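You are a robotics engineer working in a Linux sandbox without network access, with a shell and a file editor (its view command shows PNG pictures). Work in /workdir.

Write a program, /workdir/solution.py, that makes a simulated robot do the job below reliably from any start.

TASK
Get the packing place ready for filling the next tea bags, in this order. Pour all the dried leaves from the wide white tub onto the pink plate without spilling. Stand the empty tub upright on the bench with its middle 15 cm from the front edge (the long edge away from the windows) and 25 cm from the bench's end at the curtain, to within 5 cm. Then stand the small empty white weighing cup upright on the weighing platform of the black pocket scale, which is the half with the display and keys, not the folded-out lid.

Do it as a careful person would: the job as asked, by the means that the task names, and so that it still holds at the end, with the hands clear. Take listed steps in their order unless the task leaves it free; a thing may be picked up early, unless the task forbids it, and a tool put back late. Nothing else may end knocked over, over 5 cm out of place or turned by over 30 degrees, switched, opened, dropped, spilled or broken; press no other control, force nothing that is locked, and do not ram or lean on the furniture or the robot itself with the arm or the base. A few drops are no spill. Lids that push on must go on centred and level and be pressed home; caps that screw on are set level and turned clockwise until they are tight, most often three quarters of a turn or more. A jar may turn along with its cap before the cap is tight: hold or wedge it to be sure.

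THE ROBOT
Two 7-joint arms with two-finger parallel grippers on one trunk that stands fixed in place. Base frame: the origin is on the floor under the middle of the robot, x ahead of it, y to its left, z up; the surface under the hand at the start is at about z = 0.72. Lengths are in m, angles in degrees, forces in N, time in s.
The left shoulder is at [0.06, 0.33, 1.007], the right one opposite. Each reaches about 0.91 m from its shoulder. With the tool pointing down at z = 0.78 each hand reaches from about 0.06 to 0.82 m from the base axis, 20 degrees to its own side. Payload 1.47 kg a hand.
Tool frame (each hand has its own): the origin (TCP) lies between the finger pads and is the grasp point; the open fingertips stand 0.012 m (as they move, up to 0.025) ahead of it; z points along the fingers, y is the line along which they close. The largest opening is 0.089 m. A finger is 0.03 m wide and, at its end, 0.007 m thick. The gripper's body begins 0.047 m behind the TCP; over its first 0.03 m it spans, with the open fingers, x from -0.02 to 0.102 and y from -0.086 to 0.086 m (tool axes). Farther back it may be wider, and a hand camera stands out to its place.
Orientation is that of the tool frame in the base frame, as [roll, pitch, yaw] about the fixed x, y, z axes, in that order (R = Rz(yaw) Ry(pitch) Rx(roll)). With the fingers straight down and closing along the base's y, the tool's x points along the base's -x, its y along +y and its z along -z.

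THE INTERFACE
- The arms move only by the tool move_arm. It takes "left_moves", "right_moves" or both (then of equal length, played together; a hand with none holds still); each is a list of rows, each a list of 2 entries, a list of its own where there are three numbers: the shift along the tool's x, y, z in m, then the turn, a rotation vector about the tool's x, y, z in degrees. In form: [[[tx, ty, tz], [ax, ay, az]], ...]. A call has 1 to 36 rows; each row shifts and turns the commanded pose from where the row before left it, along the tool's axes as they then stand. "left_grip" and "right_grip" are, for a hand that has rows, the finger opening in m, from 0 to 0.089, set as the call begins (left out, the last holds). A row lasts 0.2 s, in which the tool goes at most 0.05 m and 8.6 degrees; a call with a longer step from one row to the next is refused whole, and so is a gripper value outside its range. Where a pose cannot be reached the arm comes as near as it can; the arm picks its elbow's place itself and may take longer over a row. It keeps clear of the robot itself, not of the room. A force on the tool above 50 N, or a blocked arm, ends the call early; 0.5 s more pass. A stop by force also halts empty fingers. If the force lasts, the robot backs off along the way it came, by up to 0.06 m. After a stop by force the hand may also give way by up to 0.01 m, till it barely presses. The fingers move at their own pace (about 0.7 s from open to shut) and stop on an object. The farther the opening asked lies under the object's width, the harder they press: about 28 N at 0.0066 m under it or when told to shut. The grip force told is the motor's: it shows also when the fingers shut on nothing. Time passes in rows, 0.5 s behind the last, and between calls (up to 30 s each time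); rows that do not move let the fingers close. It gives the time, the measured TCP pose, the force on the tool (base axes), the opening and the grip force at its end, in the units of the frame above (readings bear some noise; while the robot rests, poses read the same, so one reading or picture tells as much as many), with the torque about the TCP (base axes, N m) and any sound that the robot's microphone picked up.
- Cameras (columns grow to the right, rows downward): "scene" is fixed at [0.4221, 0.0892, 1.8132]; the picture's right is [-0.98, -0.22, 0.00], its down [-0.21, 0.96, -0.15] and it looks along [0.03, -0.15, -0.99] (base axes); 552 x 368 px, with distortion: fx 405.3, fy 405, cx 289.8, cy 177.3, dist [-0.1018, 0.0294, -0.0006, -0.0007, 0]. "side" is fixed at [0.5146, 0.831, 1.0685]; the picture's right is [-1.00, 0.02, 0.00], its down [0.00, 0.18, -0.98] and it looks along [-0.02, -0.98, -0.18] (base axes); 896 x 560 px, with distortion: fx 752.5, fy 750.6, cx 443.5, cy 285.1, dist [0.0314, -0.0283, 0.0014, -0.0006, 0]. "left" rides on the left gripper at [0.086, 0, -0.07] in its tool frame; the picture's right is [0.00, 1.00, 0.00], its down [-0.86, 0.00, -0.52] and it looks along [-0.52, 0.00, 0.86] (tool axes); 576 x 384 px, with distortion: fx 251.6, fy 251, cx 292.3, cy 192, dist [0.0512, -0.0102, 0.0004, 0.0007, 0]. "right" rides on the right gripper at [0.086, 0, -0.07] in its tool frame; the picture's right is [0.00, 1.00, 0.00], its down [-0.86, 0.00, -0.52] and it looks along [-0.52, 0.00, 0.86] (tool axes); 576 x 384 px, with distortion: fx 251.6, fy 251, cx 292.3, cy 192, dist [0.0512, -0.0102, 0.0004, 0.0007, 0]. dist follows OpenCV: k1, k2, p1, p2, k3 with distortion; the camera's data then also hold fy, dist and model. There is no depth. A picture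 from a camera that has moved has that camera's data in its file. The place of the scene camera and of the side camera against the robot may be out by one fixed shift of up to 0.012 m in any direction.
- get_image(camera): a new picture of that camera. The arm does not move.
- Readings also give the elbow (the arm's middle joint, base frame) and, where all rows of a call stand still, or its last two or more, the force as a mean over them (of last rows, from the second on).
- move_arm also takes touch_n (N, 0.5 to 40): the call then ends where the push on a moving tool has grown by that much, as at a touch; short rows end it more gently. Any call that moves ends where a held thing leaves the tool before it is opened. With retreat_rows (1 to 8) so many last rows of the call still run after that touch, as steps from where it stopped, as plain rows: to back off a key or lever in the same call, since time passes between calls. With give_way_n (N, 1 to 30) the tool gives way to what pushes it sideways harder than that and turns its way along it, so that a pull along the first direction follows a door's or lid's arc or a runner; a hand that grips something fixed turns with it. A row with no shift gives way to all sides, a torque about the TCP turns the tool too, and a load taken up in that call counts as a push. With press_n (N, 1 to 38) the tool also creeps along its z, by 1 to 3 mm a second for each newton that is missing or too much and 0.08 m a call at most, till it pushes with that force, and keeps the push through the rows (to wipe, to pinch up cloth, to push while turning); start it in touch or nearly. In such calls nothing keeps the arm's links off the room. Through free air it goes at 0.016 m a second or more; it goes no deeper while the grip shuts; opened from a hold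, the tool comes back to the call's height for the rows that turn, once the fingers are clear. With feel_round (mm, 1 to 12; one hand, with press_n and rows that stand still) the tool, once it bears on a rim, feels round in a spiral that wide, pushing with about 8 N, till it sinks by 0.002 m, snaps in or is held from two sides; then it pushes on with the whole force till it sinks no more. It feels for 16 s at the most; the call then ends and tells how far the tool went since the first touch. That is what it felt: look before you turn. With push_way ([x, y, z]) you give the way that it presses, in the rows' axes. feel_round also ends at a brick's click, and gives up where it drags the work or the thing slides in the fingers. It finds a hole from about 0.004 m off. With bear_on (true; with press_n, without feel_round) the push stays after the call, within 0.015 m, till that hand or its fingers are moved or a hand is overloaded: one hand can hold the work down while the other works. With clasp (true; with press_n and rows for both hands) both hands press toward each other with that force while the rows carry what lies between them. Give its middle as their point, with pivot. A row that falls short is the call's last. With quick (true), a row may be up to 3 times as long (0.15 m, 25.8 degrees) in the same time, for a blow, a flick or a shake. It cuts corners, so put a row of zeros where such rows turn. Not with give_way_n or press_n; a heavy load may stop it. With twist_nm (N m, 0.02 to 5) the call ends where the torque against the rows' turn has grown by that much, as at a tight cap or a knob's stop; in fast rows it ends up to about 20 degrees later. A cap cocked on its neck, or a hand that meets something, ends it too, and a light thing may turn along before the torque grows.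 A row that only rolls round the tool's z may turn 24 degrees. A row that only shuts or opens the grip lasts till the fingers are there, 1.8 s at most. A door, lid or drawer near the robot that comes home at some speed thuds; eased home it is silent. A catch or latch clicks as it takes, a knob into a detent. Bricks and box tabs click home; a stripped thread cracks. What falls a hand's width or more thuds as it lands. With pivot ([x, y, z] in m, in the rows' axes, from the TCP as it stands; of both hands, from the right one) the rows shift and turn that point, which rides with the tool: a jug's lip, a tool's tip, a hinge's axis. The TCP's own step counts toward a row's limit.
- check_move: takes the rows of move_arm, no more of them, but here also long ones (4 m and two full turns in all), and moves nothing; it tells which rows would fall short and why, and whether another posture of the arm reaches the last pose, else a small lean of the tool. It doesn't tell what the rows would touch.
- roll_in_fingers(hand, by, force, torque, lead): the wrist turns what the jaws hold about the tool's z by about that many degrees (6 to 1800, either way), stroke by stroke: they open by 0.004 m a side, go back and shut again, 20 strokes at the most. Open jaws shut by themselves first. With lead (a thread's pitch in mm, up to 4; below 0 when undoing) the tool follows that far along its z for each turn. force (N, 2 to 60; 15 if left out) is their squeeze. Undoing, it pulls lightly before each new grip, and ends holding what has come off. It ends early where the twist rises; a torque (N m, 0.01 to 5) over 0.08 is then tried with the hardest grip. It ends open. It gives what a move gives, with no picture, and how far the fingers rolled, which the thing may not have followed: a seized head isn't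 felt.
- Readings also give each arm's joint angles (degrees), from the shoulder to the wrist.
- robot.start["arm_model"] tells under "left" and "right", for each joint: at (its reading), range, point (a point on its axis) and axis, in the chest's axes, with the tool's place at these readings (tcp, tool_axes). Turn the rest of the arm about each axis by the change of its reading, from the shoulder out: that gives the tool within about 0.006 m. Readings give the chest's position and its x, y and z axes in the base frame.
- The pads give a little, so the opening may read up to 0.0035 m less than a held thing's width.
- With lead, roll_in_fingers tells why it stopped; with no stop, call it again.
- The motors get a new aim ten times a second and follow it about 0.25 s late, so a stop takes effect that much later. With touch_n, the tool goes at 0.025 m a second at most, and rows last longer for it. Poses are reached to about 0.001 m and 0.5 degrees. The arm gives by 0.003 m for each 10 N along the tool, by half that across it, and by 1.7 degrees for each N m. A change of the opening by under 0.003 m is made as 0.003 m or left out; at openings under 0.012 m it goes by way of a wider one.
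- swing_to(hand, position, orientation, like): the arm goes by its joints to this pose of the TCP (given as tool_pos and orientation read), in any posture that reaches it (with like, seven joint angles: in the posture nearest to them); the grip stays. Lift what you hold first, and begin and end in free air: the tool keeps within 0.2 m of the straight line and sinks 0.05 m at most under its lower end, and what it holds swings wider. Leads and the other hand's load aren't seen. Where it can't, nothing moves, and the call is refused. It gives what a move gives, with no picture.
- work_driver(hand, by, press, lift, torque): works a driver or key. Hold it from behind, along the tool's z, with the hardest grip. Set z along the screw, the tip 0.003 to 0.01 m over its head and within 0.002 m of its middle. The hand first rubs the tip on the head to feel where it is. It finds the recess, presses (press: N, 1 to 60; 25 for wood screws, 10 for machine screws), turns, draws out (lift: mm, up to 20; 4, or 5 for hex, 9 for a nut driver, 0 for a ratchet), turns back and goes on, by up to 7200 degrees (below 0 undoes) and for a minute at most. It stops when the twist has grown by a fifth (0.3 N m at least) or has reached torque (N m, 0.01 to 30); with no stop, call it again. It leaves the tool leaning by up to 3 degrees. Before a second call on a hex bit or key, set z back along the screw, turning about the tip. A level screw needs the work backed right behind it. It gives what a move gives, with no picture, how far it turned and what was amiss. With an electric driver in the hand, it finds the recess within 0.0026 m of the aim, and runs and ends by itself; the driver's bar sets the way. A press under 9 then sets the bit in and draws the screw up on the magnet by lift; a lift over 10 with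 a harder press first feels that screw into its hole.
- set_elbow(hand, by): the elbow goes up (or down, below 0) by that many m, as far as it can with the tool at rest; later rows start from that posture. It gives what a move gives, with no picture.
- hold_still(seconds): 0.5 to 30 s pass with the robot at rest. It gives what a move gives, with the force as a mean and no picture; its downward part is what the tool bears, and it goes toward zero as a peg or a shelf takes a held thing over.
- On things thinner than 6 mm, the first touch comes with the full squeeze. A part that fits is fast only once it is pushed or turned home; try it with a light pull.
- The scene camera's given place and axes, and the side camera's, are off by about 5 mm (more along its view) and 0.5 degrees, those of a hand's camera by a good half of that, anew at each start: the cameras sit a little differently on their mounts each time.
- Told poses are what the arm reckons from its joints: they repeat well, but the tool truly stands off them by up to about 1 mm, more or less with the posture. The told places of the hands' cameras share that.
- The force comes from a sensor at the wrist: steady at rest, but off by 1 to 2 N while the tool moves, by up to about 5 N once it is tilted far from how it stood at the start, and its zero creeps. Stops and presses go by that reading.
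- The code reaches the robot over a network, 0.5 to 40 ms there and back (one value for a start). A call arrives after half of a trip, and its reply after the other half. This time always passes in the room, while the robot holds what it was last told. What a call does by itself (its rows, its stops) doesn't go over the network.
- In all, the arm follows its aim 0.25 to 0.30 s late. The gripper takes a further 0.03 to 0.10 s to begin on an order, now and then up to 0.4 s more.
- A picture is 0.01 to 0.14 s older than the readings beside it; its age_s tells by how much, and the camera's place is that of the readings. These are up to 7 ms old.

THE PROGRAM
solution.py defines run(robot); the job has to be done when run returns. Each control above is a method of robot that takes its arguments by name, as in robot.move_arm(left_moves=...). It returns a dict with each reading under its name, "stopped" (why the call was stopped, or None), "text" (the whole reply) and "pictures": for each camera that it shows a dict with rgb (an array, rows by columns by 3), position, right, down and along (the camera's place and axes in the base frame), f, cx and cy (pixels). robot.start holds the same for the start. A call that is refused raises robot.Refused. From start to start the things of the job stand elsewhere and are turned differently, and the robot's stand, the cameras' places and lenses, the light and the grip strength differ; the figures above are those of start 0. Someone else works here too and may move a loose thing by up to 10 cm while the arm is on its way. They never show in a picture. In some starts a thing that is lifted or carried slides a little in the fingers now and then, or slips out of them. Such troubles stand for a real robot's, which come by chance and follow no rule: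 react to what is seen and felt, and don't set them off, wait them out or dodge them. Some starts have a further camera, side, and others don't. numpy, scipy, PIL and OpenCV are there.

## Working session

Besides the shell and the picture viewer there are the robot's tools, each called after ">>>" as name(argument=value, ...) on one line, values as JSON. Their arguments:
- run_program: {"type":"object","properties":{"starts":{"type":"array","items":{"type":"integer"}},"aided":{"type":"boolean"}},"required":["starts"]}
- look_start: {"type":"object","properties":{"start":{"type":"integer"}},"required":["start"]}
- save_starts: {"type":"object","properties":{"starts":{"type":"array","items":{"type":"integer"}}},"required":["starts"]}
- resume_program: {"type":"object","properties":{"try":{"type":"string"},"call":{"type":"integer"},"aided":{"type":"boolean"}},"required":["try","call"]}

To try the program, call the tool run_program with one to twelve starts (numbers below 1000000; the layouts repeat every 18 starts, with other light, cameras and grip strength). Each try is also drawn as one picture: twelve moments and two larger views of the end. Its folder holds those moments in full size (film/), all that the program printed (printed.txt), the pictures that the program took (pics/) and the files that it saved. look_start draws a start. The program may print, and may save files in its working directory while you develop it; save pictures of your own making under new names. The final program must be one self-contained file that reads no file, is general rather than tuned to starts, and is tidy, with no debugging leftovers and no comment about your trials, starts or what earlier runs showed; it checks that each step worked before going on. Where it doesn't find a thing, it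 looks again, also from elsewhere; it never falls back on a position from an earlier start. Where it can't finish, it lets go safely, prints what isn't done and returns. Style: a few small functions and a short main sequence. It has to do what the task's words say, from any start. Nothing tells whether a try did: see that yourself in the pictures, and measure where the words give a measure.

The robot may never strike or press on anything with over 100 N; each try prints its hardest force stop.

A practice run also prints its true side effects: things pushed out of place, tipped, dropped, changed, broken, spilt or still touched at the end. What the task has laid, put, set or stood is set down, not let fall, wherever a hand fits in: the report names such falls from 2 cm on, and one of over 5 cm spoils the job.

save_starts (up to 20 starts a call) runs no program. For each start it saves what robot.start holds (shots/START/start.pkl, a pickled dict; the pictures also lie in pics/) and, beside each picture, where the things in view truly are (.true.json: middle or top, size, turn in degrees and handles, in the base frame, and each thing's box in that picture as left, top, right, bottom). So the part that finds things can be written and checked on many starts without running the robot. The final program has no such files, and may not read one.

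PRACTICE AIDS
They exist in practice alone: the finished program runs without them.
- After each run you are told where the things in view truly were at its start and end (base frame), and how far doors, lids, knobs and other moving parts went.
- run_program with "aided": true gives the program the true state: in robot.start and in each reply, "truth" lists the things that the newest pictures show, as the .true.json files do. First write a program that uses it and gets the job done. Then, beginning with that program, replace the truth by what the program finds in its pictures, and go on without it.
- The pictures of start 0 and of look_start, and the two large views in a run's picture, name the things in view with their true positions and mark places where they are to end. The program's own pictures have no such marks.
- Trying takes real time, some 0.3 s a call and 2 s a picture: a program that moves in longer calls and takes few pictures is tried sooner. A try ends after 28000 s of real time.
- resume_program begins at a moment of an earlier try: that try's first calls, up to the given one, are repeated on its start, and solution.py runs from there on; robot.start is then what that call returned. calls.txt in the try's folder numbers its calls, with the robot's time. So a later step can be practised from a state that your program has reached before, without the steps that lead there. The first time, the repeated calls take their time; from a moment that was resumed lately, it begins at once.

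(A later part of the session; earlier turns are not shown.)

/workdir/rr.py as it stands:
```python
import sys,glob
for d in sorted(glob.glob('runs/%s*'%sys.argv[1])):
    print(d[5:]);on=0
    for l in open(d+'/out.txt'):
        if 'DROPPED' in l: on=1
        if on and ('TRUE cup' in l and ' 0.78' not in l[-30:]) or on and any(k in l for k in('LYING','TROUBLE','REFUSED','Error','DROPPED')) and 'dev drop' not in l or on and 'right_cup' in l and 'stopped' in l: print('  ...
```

>>> run_program(starts=[225,226,227,228,229,230,231], aided=true)

```text
start 225: the program ran to its end; ended at 195 s after 125 calls; force stops 0; side effects: none; picture: runs/020_start225/film.png
truly, at the start (base frame, m): leaf tub middle [0.323, 0.252, 0.748], turned 59.0 degrees; plastic plate middle [0.765, 0.11, 0.734], turned -90.0 degrees; packing bench top [0.585, -0.21, 0.72], turned -90.0 degrees; weighing cup middle [0.329, -0.334, 0.738], turned 141.0 degrees; scale platform top [0.727, -0.07, 0.74], turned -96.0 degrees; crimping iron jaw middle [0.601, -0.043, 0.735], turned to 16.0 degrees (shut 16.0, open 0.0); mini crimping iron middle [0.632, -0.062, 0.735], turned 93.0 degrees; dried leaf middle [0.574, 0.026, 0.724], turned 45.0 degrees; scale power key middle [0.676, -0.082, 0.737], slid to -0.0 (shut 0.0, open 0.002); dried leaf middle [0.586, 0.038, 0.724], turned 8.0 degrees; scale tare key middle [0.687, -0.083, 0.737], slid to -0.0 (shut 0.0, open 0.002); scale lid middle [0.708, -0.127, 0.739], turned to 180.0 degrees (shut 0.0, open 180.0); leaf sack middle [0.727, -0.357, 0.908], turned -90.0 degrees; unsealed tea bag middle [0.599, 0.113, 0.725], its own corners [[0.621, 0.153, 0.726], [0.567, 0.146, 0.726], [0.577, 0.077, 0.725], [0.631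, 0.084, 0.725]], 100% lying open; pocket scale middle [0.714, -0.067, 0.732], turned -96.0 degrees; dried leaf middle [0.645, 0.348, 0.724], turned 15.0 degrees
truly, at the end (base frame, m): leaf tub middle [0.323, 0.252, 0.748], turned 59.0 degrees; plastic plate middle [0.765, 0.11, 0.734], turned -90.0 degrees; packing bench top [0.585, -0.21, 0.72], turned -90.0 degrees; weighing cup middle [0.727, -0.07, 0.758], turned 129.0 degrees; scale platform top [0.727, -0.07, 0.74], turned -95.0 degrees; scale tare key middle [0.687, -0.083, 0.737], slid to -0.0 (shut 0.0, open 0.002); scale power key middle [0.676, -0.082, 0.737], slid to -0.0 (shut 0.0, open 0.002); crimping iron switch middle [0.639, -0.081, 0.747], slid to 0.007 (shut 0.0, open 0.007); pocket scale middle [0.714, -0.067, 0.732], turned -95.0 degrees; scale lid middle [0.708, -0.127, 0.739], turned to 180.0 degrees (shut 0.0, open 180.0); mini crimping iron middle [0.632, -0.062, 0.735], turned 93.0 degrees; crimping iron jaw middle [0.601, -0.043, 0.735], turned to 16.0 degrees (shut 16.0, open 0.0); dried leaf middle [0.822, -0.129, 0.724], turned -60.0 degrees; dry stalk middle [0.747, -0.191, 0.724], turned -90.0 degrees; dried leaf middle [0.586, 0.038, 0.724], turned 8.0 degrees; dried leaf middle [0.574, 0.026, 0.724], turned 45.0 degrees
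truly, parts that move: crimping iron jaw turns from 16 (shut) to 0 (open) degrees: 16 at the start, 16 to 16 on the way, 16 at the end; scale power key slides from 0 (shut) to 2 (open) mm: -0 at the start, -0 to -0 on the way, -0 at the end; scale tare key slides from 0 (shut) to 2 (open) mm: -0 at the start, -0 to -0 on the way, -0 at the end; scale lid turns from 0 (shut) to 180 (open) degrees: 180 at the start, 180 to 180 on the way, 180 at the end; crimping iron switch slides from 0 (shut) to 7 (open) mm: 7 at the start, 7 to 7 on the way, 7 at the end

start 226: the program ran to its end; ended at 127 s after 84 calls; force stops 0; side effects: weigh cup tipped; picture: runs/020_start226/film.png
truly, at the start (base frame, m): leaf tub middle [0.404, 0.044, 0.748], turned 17.0 degrees; plastic plate middle [0.815, 0.06, 0.734], turned -90.0 degrees; packing bench top [0.635, -0.26, 0.72], turned -90.0 degrees; weighing cup middle [0.49, -0.243, 0.738], turned -45.0 degrees; scale platform top [0.922, -0.229, 0.74], turned 18.0 degrees; crimping iron jaw middle [0.651, -0.093, 0.735], turned to 16.0 degrees (shut 16.0, open 0.0)
truly, at the end (base frame, m): leaf tub middle [0.404, 0.044, 0.748], turned 17.0 degrees; plastic plate middle [0.815, 0.06, 0.734], turned -90.0 degrees; packing bench top [0.635, -0.26, 0.72], turned -90.0 degrees; weighing cup middle [0.844, -0.297, 0.746], turned -124.0 degrees; scale platform top [0.922, -0.229, 0.74], turned 18.0 degrees; leaf sack middle [0.777, -0.407, 0.908], turned -90.0 degrees; crimping iron cord middle [0.702, -0.54, 0.729]
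truly, parts that move: crimping iron jaw turns from 16 (shut) to 0 (open) degrees: 16 at the start, 16 to 16 on the way, 16 at the end; crimping iron switch slides from 0 (shut) to 7 (open) mm: 7 at the start, 7 to 7 on the way, 7 at the end; scale tare key slides from 0 (shut) to 2 (open) mm: -0 at the start, -0 to -0 on the way, -0 at the end; scale power key slides from 0 (shut) to 2 (open) mm: -0 at the start, -0 to -0 on the way, -0 at the end; scale lid turns from 0 (shut) to 180 (open) degrees: 180 at the start, 180 to 180 on the way, 180 at the end
Stopped: the cup was not found. Not done: stand the cup on the scale.

start 227: the program ran to its end; ended at 111 s after 64 calls; force stops 0; side effects: none; picture: runs/020_start227/film.png
truly, at the start (base frame, m): leaf tub middle [0.378, 0.037, 0.748], turned -105.0 degrees; plastic plate middle [0.765, 0.11, 0.734], turned -90.0 degrees; packing bench top [0.585, -0.21, 0.72], turned -90.0 degrees; weighing cup middle [0.304, -0.199, 0.738], turned -138.0 degrees; scale platform top [0.727, -0.07, 0.74], turned -96.0 degrees; unsealed tea bag middle [0.599, 0.113, 0.725], its own corners [[0.621, 0.153, 0.726], [0.567, 0.146, 0.726], [0.577, 0.076, 0.725], [0.631, 0.084, 0.725]], 100% lying open; dried leaf middle [0.586, 0.038, 0.724], turned 8.0 degrees; dried leaf middle [0.574, 0.026, 0.724], turned 45.0 degrees; crimping iron jaw middle [0.601, -0.043, 0.735], turned to 16.0 degrees (shut 16.0, open 0.0); mini crimping iron middle [0.632, -0.062, 0.735], turned 93.0 degrees; leaf sack middle [0.727, -0.357, 0.908], turned -90.0 degrees; scale power key middle [0.676, -0.082, 0.737], slid to -0.0 (shut 0.0, open 0.002); scale tare key middle [0.687, -0.083, 0.737], slid to -0.0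 (shut 0.0, open 0.002); scale lid middle [0.708, -0.127, 0.739], turned to 180.0 degrees (shut 0.0, open 180.0); dried leaf middle [0.645, 0.348, 0.724], turned 15.0 degrees; pocket scale middle [0.714, -0.067, 0.732], turned -96.0 degrees
truly, at the end (base frame, m): leaf tub middle [0.378, 0.037, 0.748], turned -105.0 degrees; plastic plate middle [0.765, 0.11, 0.734], turned -90.0 degrees; packing bench top [0.585, -0.21, 0.72], turned -90.0 degrees; weighing cup middle [0.726, -0.07, 0.758], turned 64.0 degrees; scale platform top [0.727, -0.07, 0.74], turned -96.0 degrees; scale tare key middle [0.687, -0.083, 0.737], slid to -0.0 (shut 0.0, open 0.002); scale power key middle [0.676, -0.082, 0.737], slid to -0.0 (shut 0.0, open 0.002); crimping iron switch middle [0.639, -0.081, 0.747], slid to 0.007 (shut 0.0, open 0.007); pocket scale middle [0.714, -0.067, 0.732], turned -96.0 degrees; scale lid middle [0.708, -0.127, 0.739], turned to 180.0 degrees (shut 0.0, open 180.0); mini crimping iron middle [0.632, -0.062, 0.735], turned 93.0 degrees; crimping iron jaw middle [0.601, -0.043, 0.735], turned to 16.0 degrees (shut 16.0, open 0.0); dried leaf middle [0.822, -0.129, 0.724], turned -60.0 degrees; dry stalk middle [0.747, -0.191, 0.724], turned -90.0 degrees; dried leaf middle [0.586, 0.038, 0.724], turned 8.0 degrees; dried leaf middle [0.574, 0.026, 0.724], turned 45.0 degrees
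truly, parts that move: crimping iron jaw turns from 16 (shut) to 0 (open) degrees: 16 at the start, 16 to 16 on the way, 16 at the end; scale power key slides from 0 (shut) to 2 (open) mm: -0 at the start, -0 to -0 on the way, -0 at the end; scale tare key slides from 0 (shut) to 2 (open) mm: -0 at the start, -0 to -0 on the way, -0 at the end; scale lid turns from 0 (shut) to 180 (open) degrees: 180 at the start, 180 to 180 on the way, 180 at the end; crimping iron switch slides from 0 (shut) to 7 (open) mm: 7 at the start, 7 to 7 on the way, 7 at the end

start 228: the program ran to its end; ended at 103 s after 64 calls; force stops 0; side effects: none; picture: runs/020_start228/film.png
truly, at the start (base frame, m): leaf tub middle [0.506, 0.291, 0.748], turned 0.0 degrees; plastic plate middle [0.765, 0.11, 0.734], turned -90.0 degrees; packing bench top [0.585, -0.21, 0.72], turned -90.0 degrees; weighing cup middle [0.533, 0.025, 0.738], turned -86.0 degrees; scale platform top [0.747, -0.108, 0.74], turned -72.0 degrees; crimping iron jaw middle [0.601, -0.043, 0.735], turned to 16.0 degrees (shut 16.0, open 0.0); mini crimping iron middle [0.632, -0.062, 0.735], turned 93.0 degrees; dried leaf middle [0.586, 0.038, 0.724], turned 8.0 degrees; scale power key middle [0.706, -0.139, 0.737], slid to -0.0 (shut 0.0, open 0.002); scale tare key middle [0.716, -0.136, 0.737], slid to -0.0 (shut 0.0, open 0.002); unsealed tea bag middle [0.599, 0.113, 0.725], its own corners [[0.621, 0.153, 0.726], [0.567, 0.146, 0.726], [0.577, 0.076, 0.725], [0.631, 0.084, 0.725]], 100% lying open; pocket scale middle [0.734, -0.11, 0.732], turned -72.0 degrees; leaf sack middle [0.727, -0.357, 0.908], turned -90.0 degrees; scale lid middle [0.752, -0.168, 0.739], turned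 to 180.0 degrees (shut 0.0, open 180.0); dried leaf middle [0.645, 0.348, 0.724], turned 15.0 degrees
truly, at the end (base frame, m): leaf tub middle [0.506, 0.291, 0.748], turned 0.0 degrees; plastic plate middle [0.747, 0.11, 0.734], turned -86.0 degrees; packing bench top [0.585, -0.21, 0.72], turned -90.0 degrees; weighing cup middle [0.748, -0.108, 0.758], turned 98.0 degrees; scale platform top [0.747, -0.108, 0.74], turned -72.0 degrees; scale tare key middle [0.716, -0.136, 0.737], slid to -0.0 (shut 0.0, open 0.002); pocket scale middle [0.734, -0.11, 0.732], turned -72.0 degrees; scale power key middle [0.706, -0.139, 0.737], slid to -0.0 (shut 0.0, open 0.002); crimping iron switch middle [0.639, -0.081, 0.747], slid to 0.007 (shut 0.0, open 0.007); scale lid middle [0.752, -0.168, 0.739], turned to 180.0 degrees (shut 0.0, open 180.0); mini crimping iron middle [0.632, -0.062, 0.735], turned 93.0 degrees; dried leaf middle [0.822, -0.129, 0.724], turned -60.0 degrees; crimping iron jaw middle [0.601, -0.044, 0.735], turned to 16.0 degrees (shut 16.0, open 0.0); plastic spoon middle [0.749, 0.076, 0.73], turned 78.0 degrees; dried leaf middle [0.586, 0.038, 0.724], turned 8.0 degrees; leaf sack middle [0.727, -0.357, 0.908], turned -90.0 degrees
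truly, parts that move: crimping iron jaw turns from 16 (shut) to 0 (open) degrees: 16 at the start, 16 to 16 on the way, 16 at the end; scale power key slides from 0 (shut) to 2 (open) mm: -0 at the start, -0 to -0 on the way, -0 at the end; scale tare key slides from 0 (shut) to 2 (open) mm: -0 at the start, -0 to -0 on the way, -0 at the end; scale lid turns from 0 (shut) to 180 (open) degrees: 180 at the start, 180 to 180 on the way, 180 at the end; crimping iron switch slides from 0 (shut) to 7 (open) mm: 7 at the start, 7 to 7 on the way, 7 at the end

start 229: the program ran to its end; ended at 94 s after 64 calls; force stops 0; side effects: none; picture: runs/020_start229/film.png
truly, at the start (base frame, m): leaf tub middle [0.469, 0.138, 0.748], turned -12.0 degrees; plastic plate middle [0.865, 0.11, 0.734], turned -90.0 degrees; packing bench top [0.685, -0.21, 0.72], turned -90.0 degrees; weighing cup middle [0.393, -0.103, 0.738], turned -169.0 degrees; scale platform top [0.593, -0.045, 0.737], turned 119.0 degrees; pocket scale middle [0.605, -0.04, 0.728], turned 119.0 degrees; scale lid middle [0.576, 0.013, 0.735], turned to 180.0 degrees (shut 0.0, open 180.0); scale tare key middle [0.618, -0.011, 0.734], slid to -0.0 (shut 0.0, open 0.002); scale power key middle [0.627, -0.006, 0.734], slid to -0.0 (shut 0.0, open 0.002); crimping iron jaw middle [0.701, -0.043, 0.735], turned to 16.0 degrees (shut 16.0, open 0.0); mini crimping iron middle [0.732, -0.062, 0.735], turned 93.0 degrees; dried leaf middle [0.686, 0.038, 0.724], turned 8.0 degrees; unsealed tea bag middle [0.699, 0.113, 0.725], its own corners [[0.721, 0.153, 0.726], [0.667, 0.146, 0.726], [0.677, 0.076, 0.725], [0.731, 0.084, 0.725]], 100% lying open
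truly, at the end (base frame, m): leaf tub middle [0.469, 0.138, 0.748], turned -12.0 degrees; plastic plate middle [0.865, 0.11, 0.734], turned -90.0 degrees; packing bench top [0.685, -0.21, 0.72], turned -90.0 degrees; weighing cup middle [0.592, -0.043, 0.755], turned 177.0 degrees; scale platform top [0.593, -0.045, 0.737], turned 119.0 degrees; scale lid middle [0.576, 0.013, 0.735], turned to 180.0 degrees (shut 0.0, open 180.0); scale tare key middle [0.618, -0.011, 0.734], slid to -0.0 (shut 0.0, open 0.002); pocket scale middle [0.605, -0.04, 0.728], turned 119.0 degrees; scale power key middle [0.627, -0.006, 0.734], slid to -0.0 (shut 0.0, open 0.002); dried leaf middle [0.674, 0.026, 0.724], turned 45.0 degrees; crimping iron jaw middle [0.701, -0.043, 0.735], turned to 16.0 degrees (shut 16.0, open 0.0); dried leaf middle [0.686, 0.038, 0.724], turned 8.0 degrees; crimping iron switch middle [0.739, -0.081, 0.747], slid to 0.007 (shut 0.0, open 0.007); mini crimping iron middle [0.732, -0.062, 0.735], turned 93.0 degrees; unsealed tea bag middle [0.699, 0.113, 0.725], its own corners [[0.721, 0.153, 0.726], [0.667, 0.146, 0.726], [0.677, 0.076, 0.725], [0.731, 0.084, 0.725]], 100% lying open; plastic spoon middle [0.869, 0.075, 0.73], turned 71.0 degrees
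truly, parts that move: scale lid turns from 0 (shut) to 180 (open) degrees: 180 at the start, 180 to 180 on the way, 180 at the end; scale tare key slides from 0 (shut) to 2 (open) mm: -0 at the start, -0 to -0 on the way, -0 at the end; scale power key slides from 0 (shut) to 2 (open) mm: -0 at the start, -0 to -0 on the way, -0 at the end; crimping iron jaw turns from 16 (shut) to 0 (open) degrees: 16 at the start, 16 to 16 on the way, 16 at the end; crimping iron switch slides from 0 (shut) to 7 (open) mm: 7 at the start, 7 to 7 on the way, 7 at the end

start 230: the program ran to its end; ended at 71 s after 52 calls; force stops 0; side effects: none; picture: runs/020_start230/film.png
truly, at the start (base frame, m): leaf tub middle [0.519, 0.209, 0.748], turned -36.0 degrees; plastic plate middle [0.815, 0.01, 0.734], turned -90.0 degrees; packing bench top [0.635, -0.31, 0.72], turned -90.0 degrees; weighing cup middle [0.493, -0.409, 0.738], turned 13.0 degrees; scale platform top [0.79, -0.208, 0.74], turned -100.0 degrees
truly, at the end (base frame, m): leaf tub middle [0.519, 0.209, 0.748], turned -36.0 degrees; plastic plate middle [0.815, 0.01, 0.734], turned -90.0 degrees; packing bench top [0.635, -0.31, 0.72], turned -90.0 degrees; weighing cup middle [0.794, -0.206, 0.758], turned 164.0 degrees; scale platform top [0.79, -0.208, 0.74], turned -100.0 degrees; scale tare key middle [0.75, -0.217, 0.737], slid to -0.0 (shut 0.0, open 0.002); scale power key middle [0.739, -0.215, 0.737], slid to -0.0 (shut 0.0, open 0.002); pocket scale middle [0.777, -0.203, 0.732], turned -100.0 degrees; crimping iron switch middle [0.689, -0.181, 0.747], slid to 0.007 (shut 0.0, open 0.007); scale lid middle [0.766, -0.263, 0.739], turned to 180.0 degrees (shut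 0.0, open 180.0); mini crimping iron middle [0.682, -0.162, 0.735], turned 93.0 degrees; crimping iron jaw middle [0.651, -0.143, 0.735], turned to 16.0 degrees (shut 16.0, open 0.0); dried leaf middle [0.872, -0.229, 0.724], turned -60.0 degrees; dried leaf middle [0.789, -0.309, 0.724], turned 10.0 degrees; dried leaf middle [0.636, -0.062, 0.724], turned 8.0 degrees; dried leaf middle [0.624, -0.074, 0.724], turned 45.0 degrees
truly, parts that move: crimping iron jaw turns from 16 (shut) to 0 (open) degrees: 16 at the start, 16 to 16 on the way, 16 at the end; scale power key slides from 0 (shut) to 2 (open) mm: -0 at the start, -0 to -0 on the way, -0 at the end; scale tare key slides from 0 (shut) to 2 (open) mm: -0 at the start, -0 to -0 on the way, -0 at the end; scale lid turns from 0 (shut) to 180 (open) degrees: 180 at the start, 180 to 180 on the way, 180 at the end; crimping iron switch slides from 0 (shut) to 7 (open) mm: 7 at the start, 7 to 7 on the way, 7 at the end

start 231: the program ran to its end; ended at 98 s after 64 calls; force stops 0; side effects: none; picture: runs/020_start231/film.png
truly, at the start (base frame, m): leaf tub middle [0.368, -0.057, 0.748], turned -132.0 degrees; plastic plate middle [0.765, 0.01, 0.734], turned -90.0 degrees; packing bench top [0.585, -0.31, 0.72], turned -90.0 degrees; weighing cup middle [0.494, -0.432, 0.738], turned -18.0 degrees; scale platform top [0.727, -0.17, 0.74], turned -96.0 degrees; crimping iron jaw middle [0.601, -0.143, 0.735], turned to 16.0 degrees (shut 16.0, open 0.0); mini crimping iron middle [0.632, -0.162, 0.735], turned 93.0 degrees; leaf sack middle [0.727, -0.457, 0.908], turned -90.0 degrees; scale power key middle [0.676, -0.182, 0.737], slid to -0.0 (shut 0.0, open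 0.002); dried leaf middle [0.574, -0.074, 0.724], turned 45.0 degrees; scale tare key middle [0.687, -0.183, 0.737], slid to -0.0 (shut 0.0, open 0.002); scale lid middle [0.708, -0.227, 0.739], turned to 180.0 degrees (shut 0.0, open 180.0); dried leaf middle [0.586, -0.062, 0.724], turned 8.0 degrees; pocket scale middle [0.714, -0.167, 0.732], turned -96.0 degrees; unsealed tea bag middle [0.599, 0.013, 0.725], its own corners [[0.621, 0.053, 0.726], [0.567, 0.046, 0.726], [0.577, -0.024, 0.725], [0.631, -0.016, 0.725]], 100% lying open
truly, at the end (base frame, m): leaf tub middle [0.368, -0.057, 0.748], turned -132.0 degrees; plastic plate middle [0.765, 0.01, 0.734], turned -90.0 degrees; packing bench top [0.585, -0.31, 0.72], turned -90.0 degrees; weighing cup middle [0.725, -0.169, 0.758], turned 18.0 degrees; scale platform top [0.727, -0.17, 0.74], turned -96.0 degrees; scale tare key middle [0.687, -0.183, 0.737], slid to -0.0 (shut 0.0, open 0.002); scale power key middle [0.676, -0.182, 0.737], slid to -0.0 (shut 0.0, open 0.002); crimping iron switch middle [0.639, -0.181, 0.747], slid to 0.007 (shut 0.0, open 0.007); pocket scale middle [0.714, -0.167, 0.732], turned -96.0 degrees; scale lid middle [0.708, -0.227, 0.739], turned to 180.0 degrees (shut 0.0, open 180.0); mini crimping iron middle [0.632, -0.162, 0.735], turned 93.0 degrees; crimping iron jaw middle [0.601, -0.143, 0.735], turned to 16.0 degrees (shut 16.0, open 0.0); dried leaf middle [0.822, -0.229, 0.724], turned -60.0 degrees; dry stalk middle [0.747, -0.291, 0.724], turned -90.0 degrees; dried leaf middle [0.586, -0.062, 0.724], turned 8.0 degrees; dried leaf middle [0.574, -0.074, 0.724], turned 45.0 degrees
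truly, parts that move: crimping iron jaw turns from 16 (shut) to 0 (open) degrees: 16 at the start, 16 to 16 on the way, 16 at the end; scale power key slides from 0 (shut) to 2 (open) mm: -0 at the start, -0 to -0 on the way, -0 at the end; scale tare key slides from 0 (shut) to 2 (open) mm: -0 at the start, -0 to -0 on the way, -0 at the end; scale lid turns from 0 (shut) to 180 (open) degrees: 180 at the start, 180 to 180 on the way, 180 at the end; crimping iron switch slides from 0 (shut) to 7 (open) mm: 7 at the start, 7 to 7 on the way, 7 at the end
```

```bash
cd /workdir && python3 rr.py 020
```

```text
020_start225
   DROPPED u 0.23 az 79
   TRUE cup [ 0.413 -0.278  0.744] yaw -106.0 tilt 77
   fit LYING_CUP [ 0.434  -0.2841  0.72  ] tilt 0 yaw -19 score 1.00
   fit LYING_CUP [ 0.4332 -0.2841  0.72  ] tilt 0 yaw -19 score 1.00
   37 right_cup>set_down>go t62.5 r p[0.3322, -0.3332, 0.7624] q[-10, 10, 25, 148, -34, 56, 163] F[1.2, -1.2, -0.6] w0.0552 g1.7 stopped in row 35 (right
   TRUE cup [ 0.337 -0.325  0.738] yaw 165.0 tilt 0
   TROUBLE stand_cup>stand_cup>go ('stopped in row 18 (right hand): the held thing left the tool; the commanded pose is now the measured one',)
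   TRUE cup [ 0.34  -0.327  0.738] yaw 170.0 tilt 0
   fit LYING_CUP [ 0.2032 -0.3227  0.72  ] tilt 0 yaw -179 score 0.57
   TROUBLE stand_cup>stand_cup>go ('the held thing slipped out of the fingers',)
   TRUE cup [ 0.416 -0.29   0.744] yaw -84.0 tilt 77
   fit LYING_CUP [ 0.436  -0.2828  0.72  ] tilt 0 yaw 23 score 1.00
   fit LYING_CUP [ 0.4357 -0.2843  0.72  ] tilt 0 yaw 23 score 1.00
   92 right_cup>swing t151.5 r p[0.3777, -0.3, 0.8395] q[0, -19, 10, 161, -12, 35, 75] F[0.5, -0.1, -0.7] w0.0536 g0.1 stopped (right hand): the held thi
   TROUBLE right_cup>swing ('stopped (right hand): the held thing left the tool; the commanded pose is now the measured one',)
   TRUE cup [ 0.435 -0.284  0.738] yaw 106.0 tilt 0
   fit LYING_CUP [ 0.4332 -0.277   0.72  ] tilt 0 yaw 108 score 0.34
   TRUE cup [ 0.485 -0.289  0.738] yaw 107.0 tilt 0
   TRUE cup [ 0.489 -0.289  0.738] yaw 107.0 tilt 0
   TRUE cup [ 0.727 -0.07   0.758] yaw 129.0 tilt 0
020_start226
   DROPPED u 0.82 az 187
   TRUE cup [ 0.844 -0.297  0.746] yaw -124.0 tilt 72
   fit LYING_CUP [ 0.8566 -0.3071  0.72  ] tilt 0 yaw -26 score 0.71
   TROUBLE pick_cup>seek ('the cup was not found',)
   fit LYING_CUP [ 0.5419 -0.3393  0.72  ] tilt 0 yaw -137 score 0.38
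   TROUBLE pick_cup>seek ('the cup was not found',)
   fit LYING_CUP [ 0.5366 -0.3527  0.72  ] tilt 0 yaw -139 score 0.40
   TROUBLE pick_cup>seek ('the cup was not found',)
   fit LYING_CUP [ 0.5397 -0.3472  0.72  ] tilt 0 yaw -139 score 0.37
   TROUBLE pick_cup>seek ('the cup was not found',)
020_start227
   DROPPED u 0.77 az 73
   TRUE cup [ 0.513 -0.082  0.744] yaw -72.0 tilt 78
   fit LYING_CUP [ 0.4969 -0.0872  0.72  ] tilt 0 yaw -165 score 0.99
   fit LYING_CUP [ 0.4966 -0.0875  0.72  ] tilt 0 yaw -164 score 0.99
   34 right_cup>squeeze>grip t58.3 r p[0.5015, -0.086, 0.7504] q[25, 24, -1, 134, -46, 3, -127] F[-0.1, -0.1, 0.1] w0.0551 g3.3 stopped in row 1 (right h
   37 right_cup>set_down>go t74.2 r p[0.3046, -0.1944, 0.7582] q[22, 11, 22, 146, -35, 56, 163] F[0.1, 0.2, -0.1] w0.0551 g2.7 stopped in row 36 (right h
   TRUE cup [ 0.304 -0.188  0.738] yaw 14.0 tilt 0
   TRUE cup [ 0.726 -0.07   0.758] yaw 64.0 tilt 0
020_start228
   DROPPED u 0.55 az 41
   TRUE cup [0.604 0.04  0.748] yaw -147.0 tilt 77
   fit LYING_CUP [0.5988 0.056  0.72  ] tilt 0 yaw 107 score 0.94
   fit LYING_CUP [0.5992 0.0526 0.72  ] tilt 0 yaw 109 score 0.85
   33 right_cup>go t56.1 r p[0.6004, 0.0481, 0.7584] q[50, 60, -15, 62, -6, 66, -66] F[0.4, 0.4, 1.1] w0.0889 g0.3 stopped in row 11 (right hand): the fo
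   37 right_cup>set_down>go t71.1 r p[0.529, 0.0242, 0.7601] q[70, 42, -28, 104, -28, 37, 108] F[0.2, 0.3, 0.2] w0.0551 g5.0 stopped in row 35 (right han
   TRUE cup [0.529 0.028 0.738] yaw 97.0 tilt 0
   TRUE cup [ 0.748 -0.108  0.758] yaw 98.0 tilt 0
020_start229
   DROPPED u 0.27 az 63
   TRUE cup [ 0.445 -0.078  0.744] yaw -134.0 tilt 77
   fit LYING_CUP [ 0.4607 -0.086   0.72  ] tilt 0 yaw -25 score 1.00
   fit LYING_CUP [ 0.4607 -0.0864  0.72  ] tilt 0 yaw -25 score 1.00
   37 right_cup>set_down>go t60.8 r p[0.3894, -0.1025, 0.7589] q[20, 16, 27, 141, -71, 45, 143] F[0.7, -0.2, 0.1] w0.0564 g5.6 stopped in row 35 (right h
   TRUE cup [ 0.383 -0.098  0.738] yaw 177.0 tilt 0
   TRUE cup [ 0.592 -0.043  0.755] yaw 177.0 tilt 0
020_start230
   DROPPED u 0.57 az 163
   TRUE cup [ 0.603 -0.309  0.741] yaw 163.0 tilt 9
   fit LYING_CUP [ 0.6719 -0.141   0.72  ] tilt 0 yaw 92 score 0.63
   TROUBLE stand_cup>stand_cup>set_down>go ('the held thing slipped out of the fingers',)
   TRUE cup [ 0.794 -0.206  0.758] yaw 164.0 tilt 0
020_start231
   DROPPED u 0.69 az 307
   TRUE cup [ 0.592 -0.238  0.748] yaw -53.0 tilt 79
   fit LYING_CUP [ 0.583  -0.2529  0.72  ] tilt 0 yaw -133 score 0.97
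   fit LYING_CUP [ 0.5826 -0.2537  0.72  ] tilt 0 yaw -132 score 0.88
   37 right_cup>set_down>go t62.8 r p[0.4938, -0.433, 0.7579] q[35, 22, -43, 140, -70, 17, 129] F[0.2, -0.2, -0.2] w0.0556 g3.4 stopped in row 35 (right 
   TRUE cup [ 0.487 -0.419  0.738] yaw -17.0 tilt 0
   TRUE cup [ 0.725 -0.169  0.758] yaw 18.0 tilt 0
```

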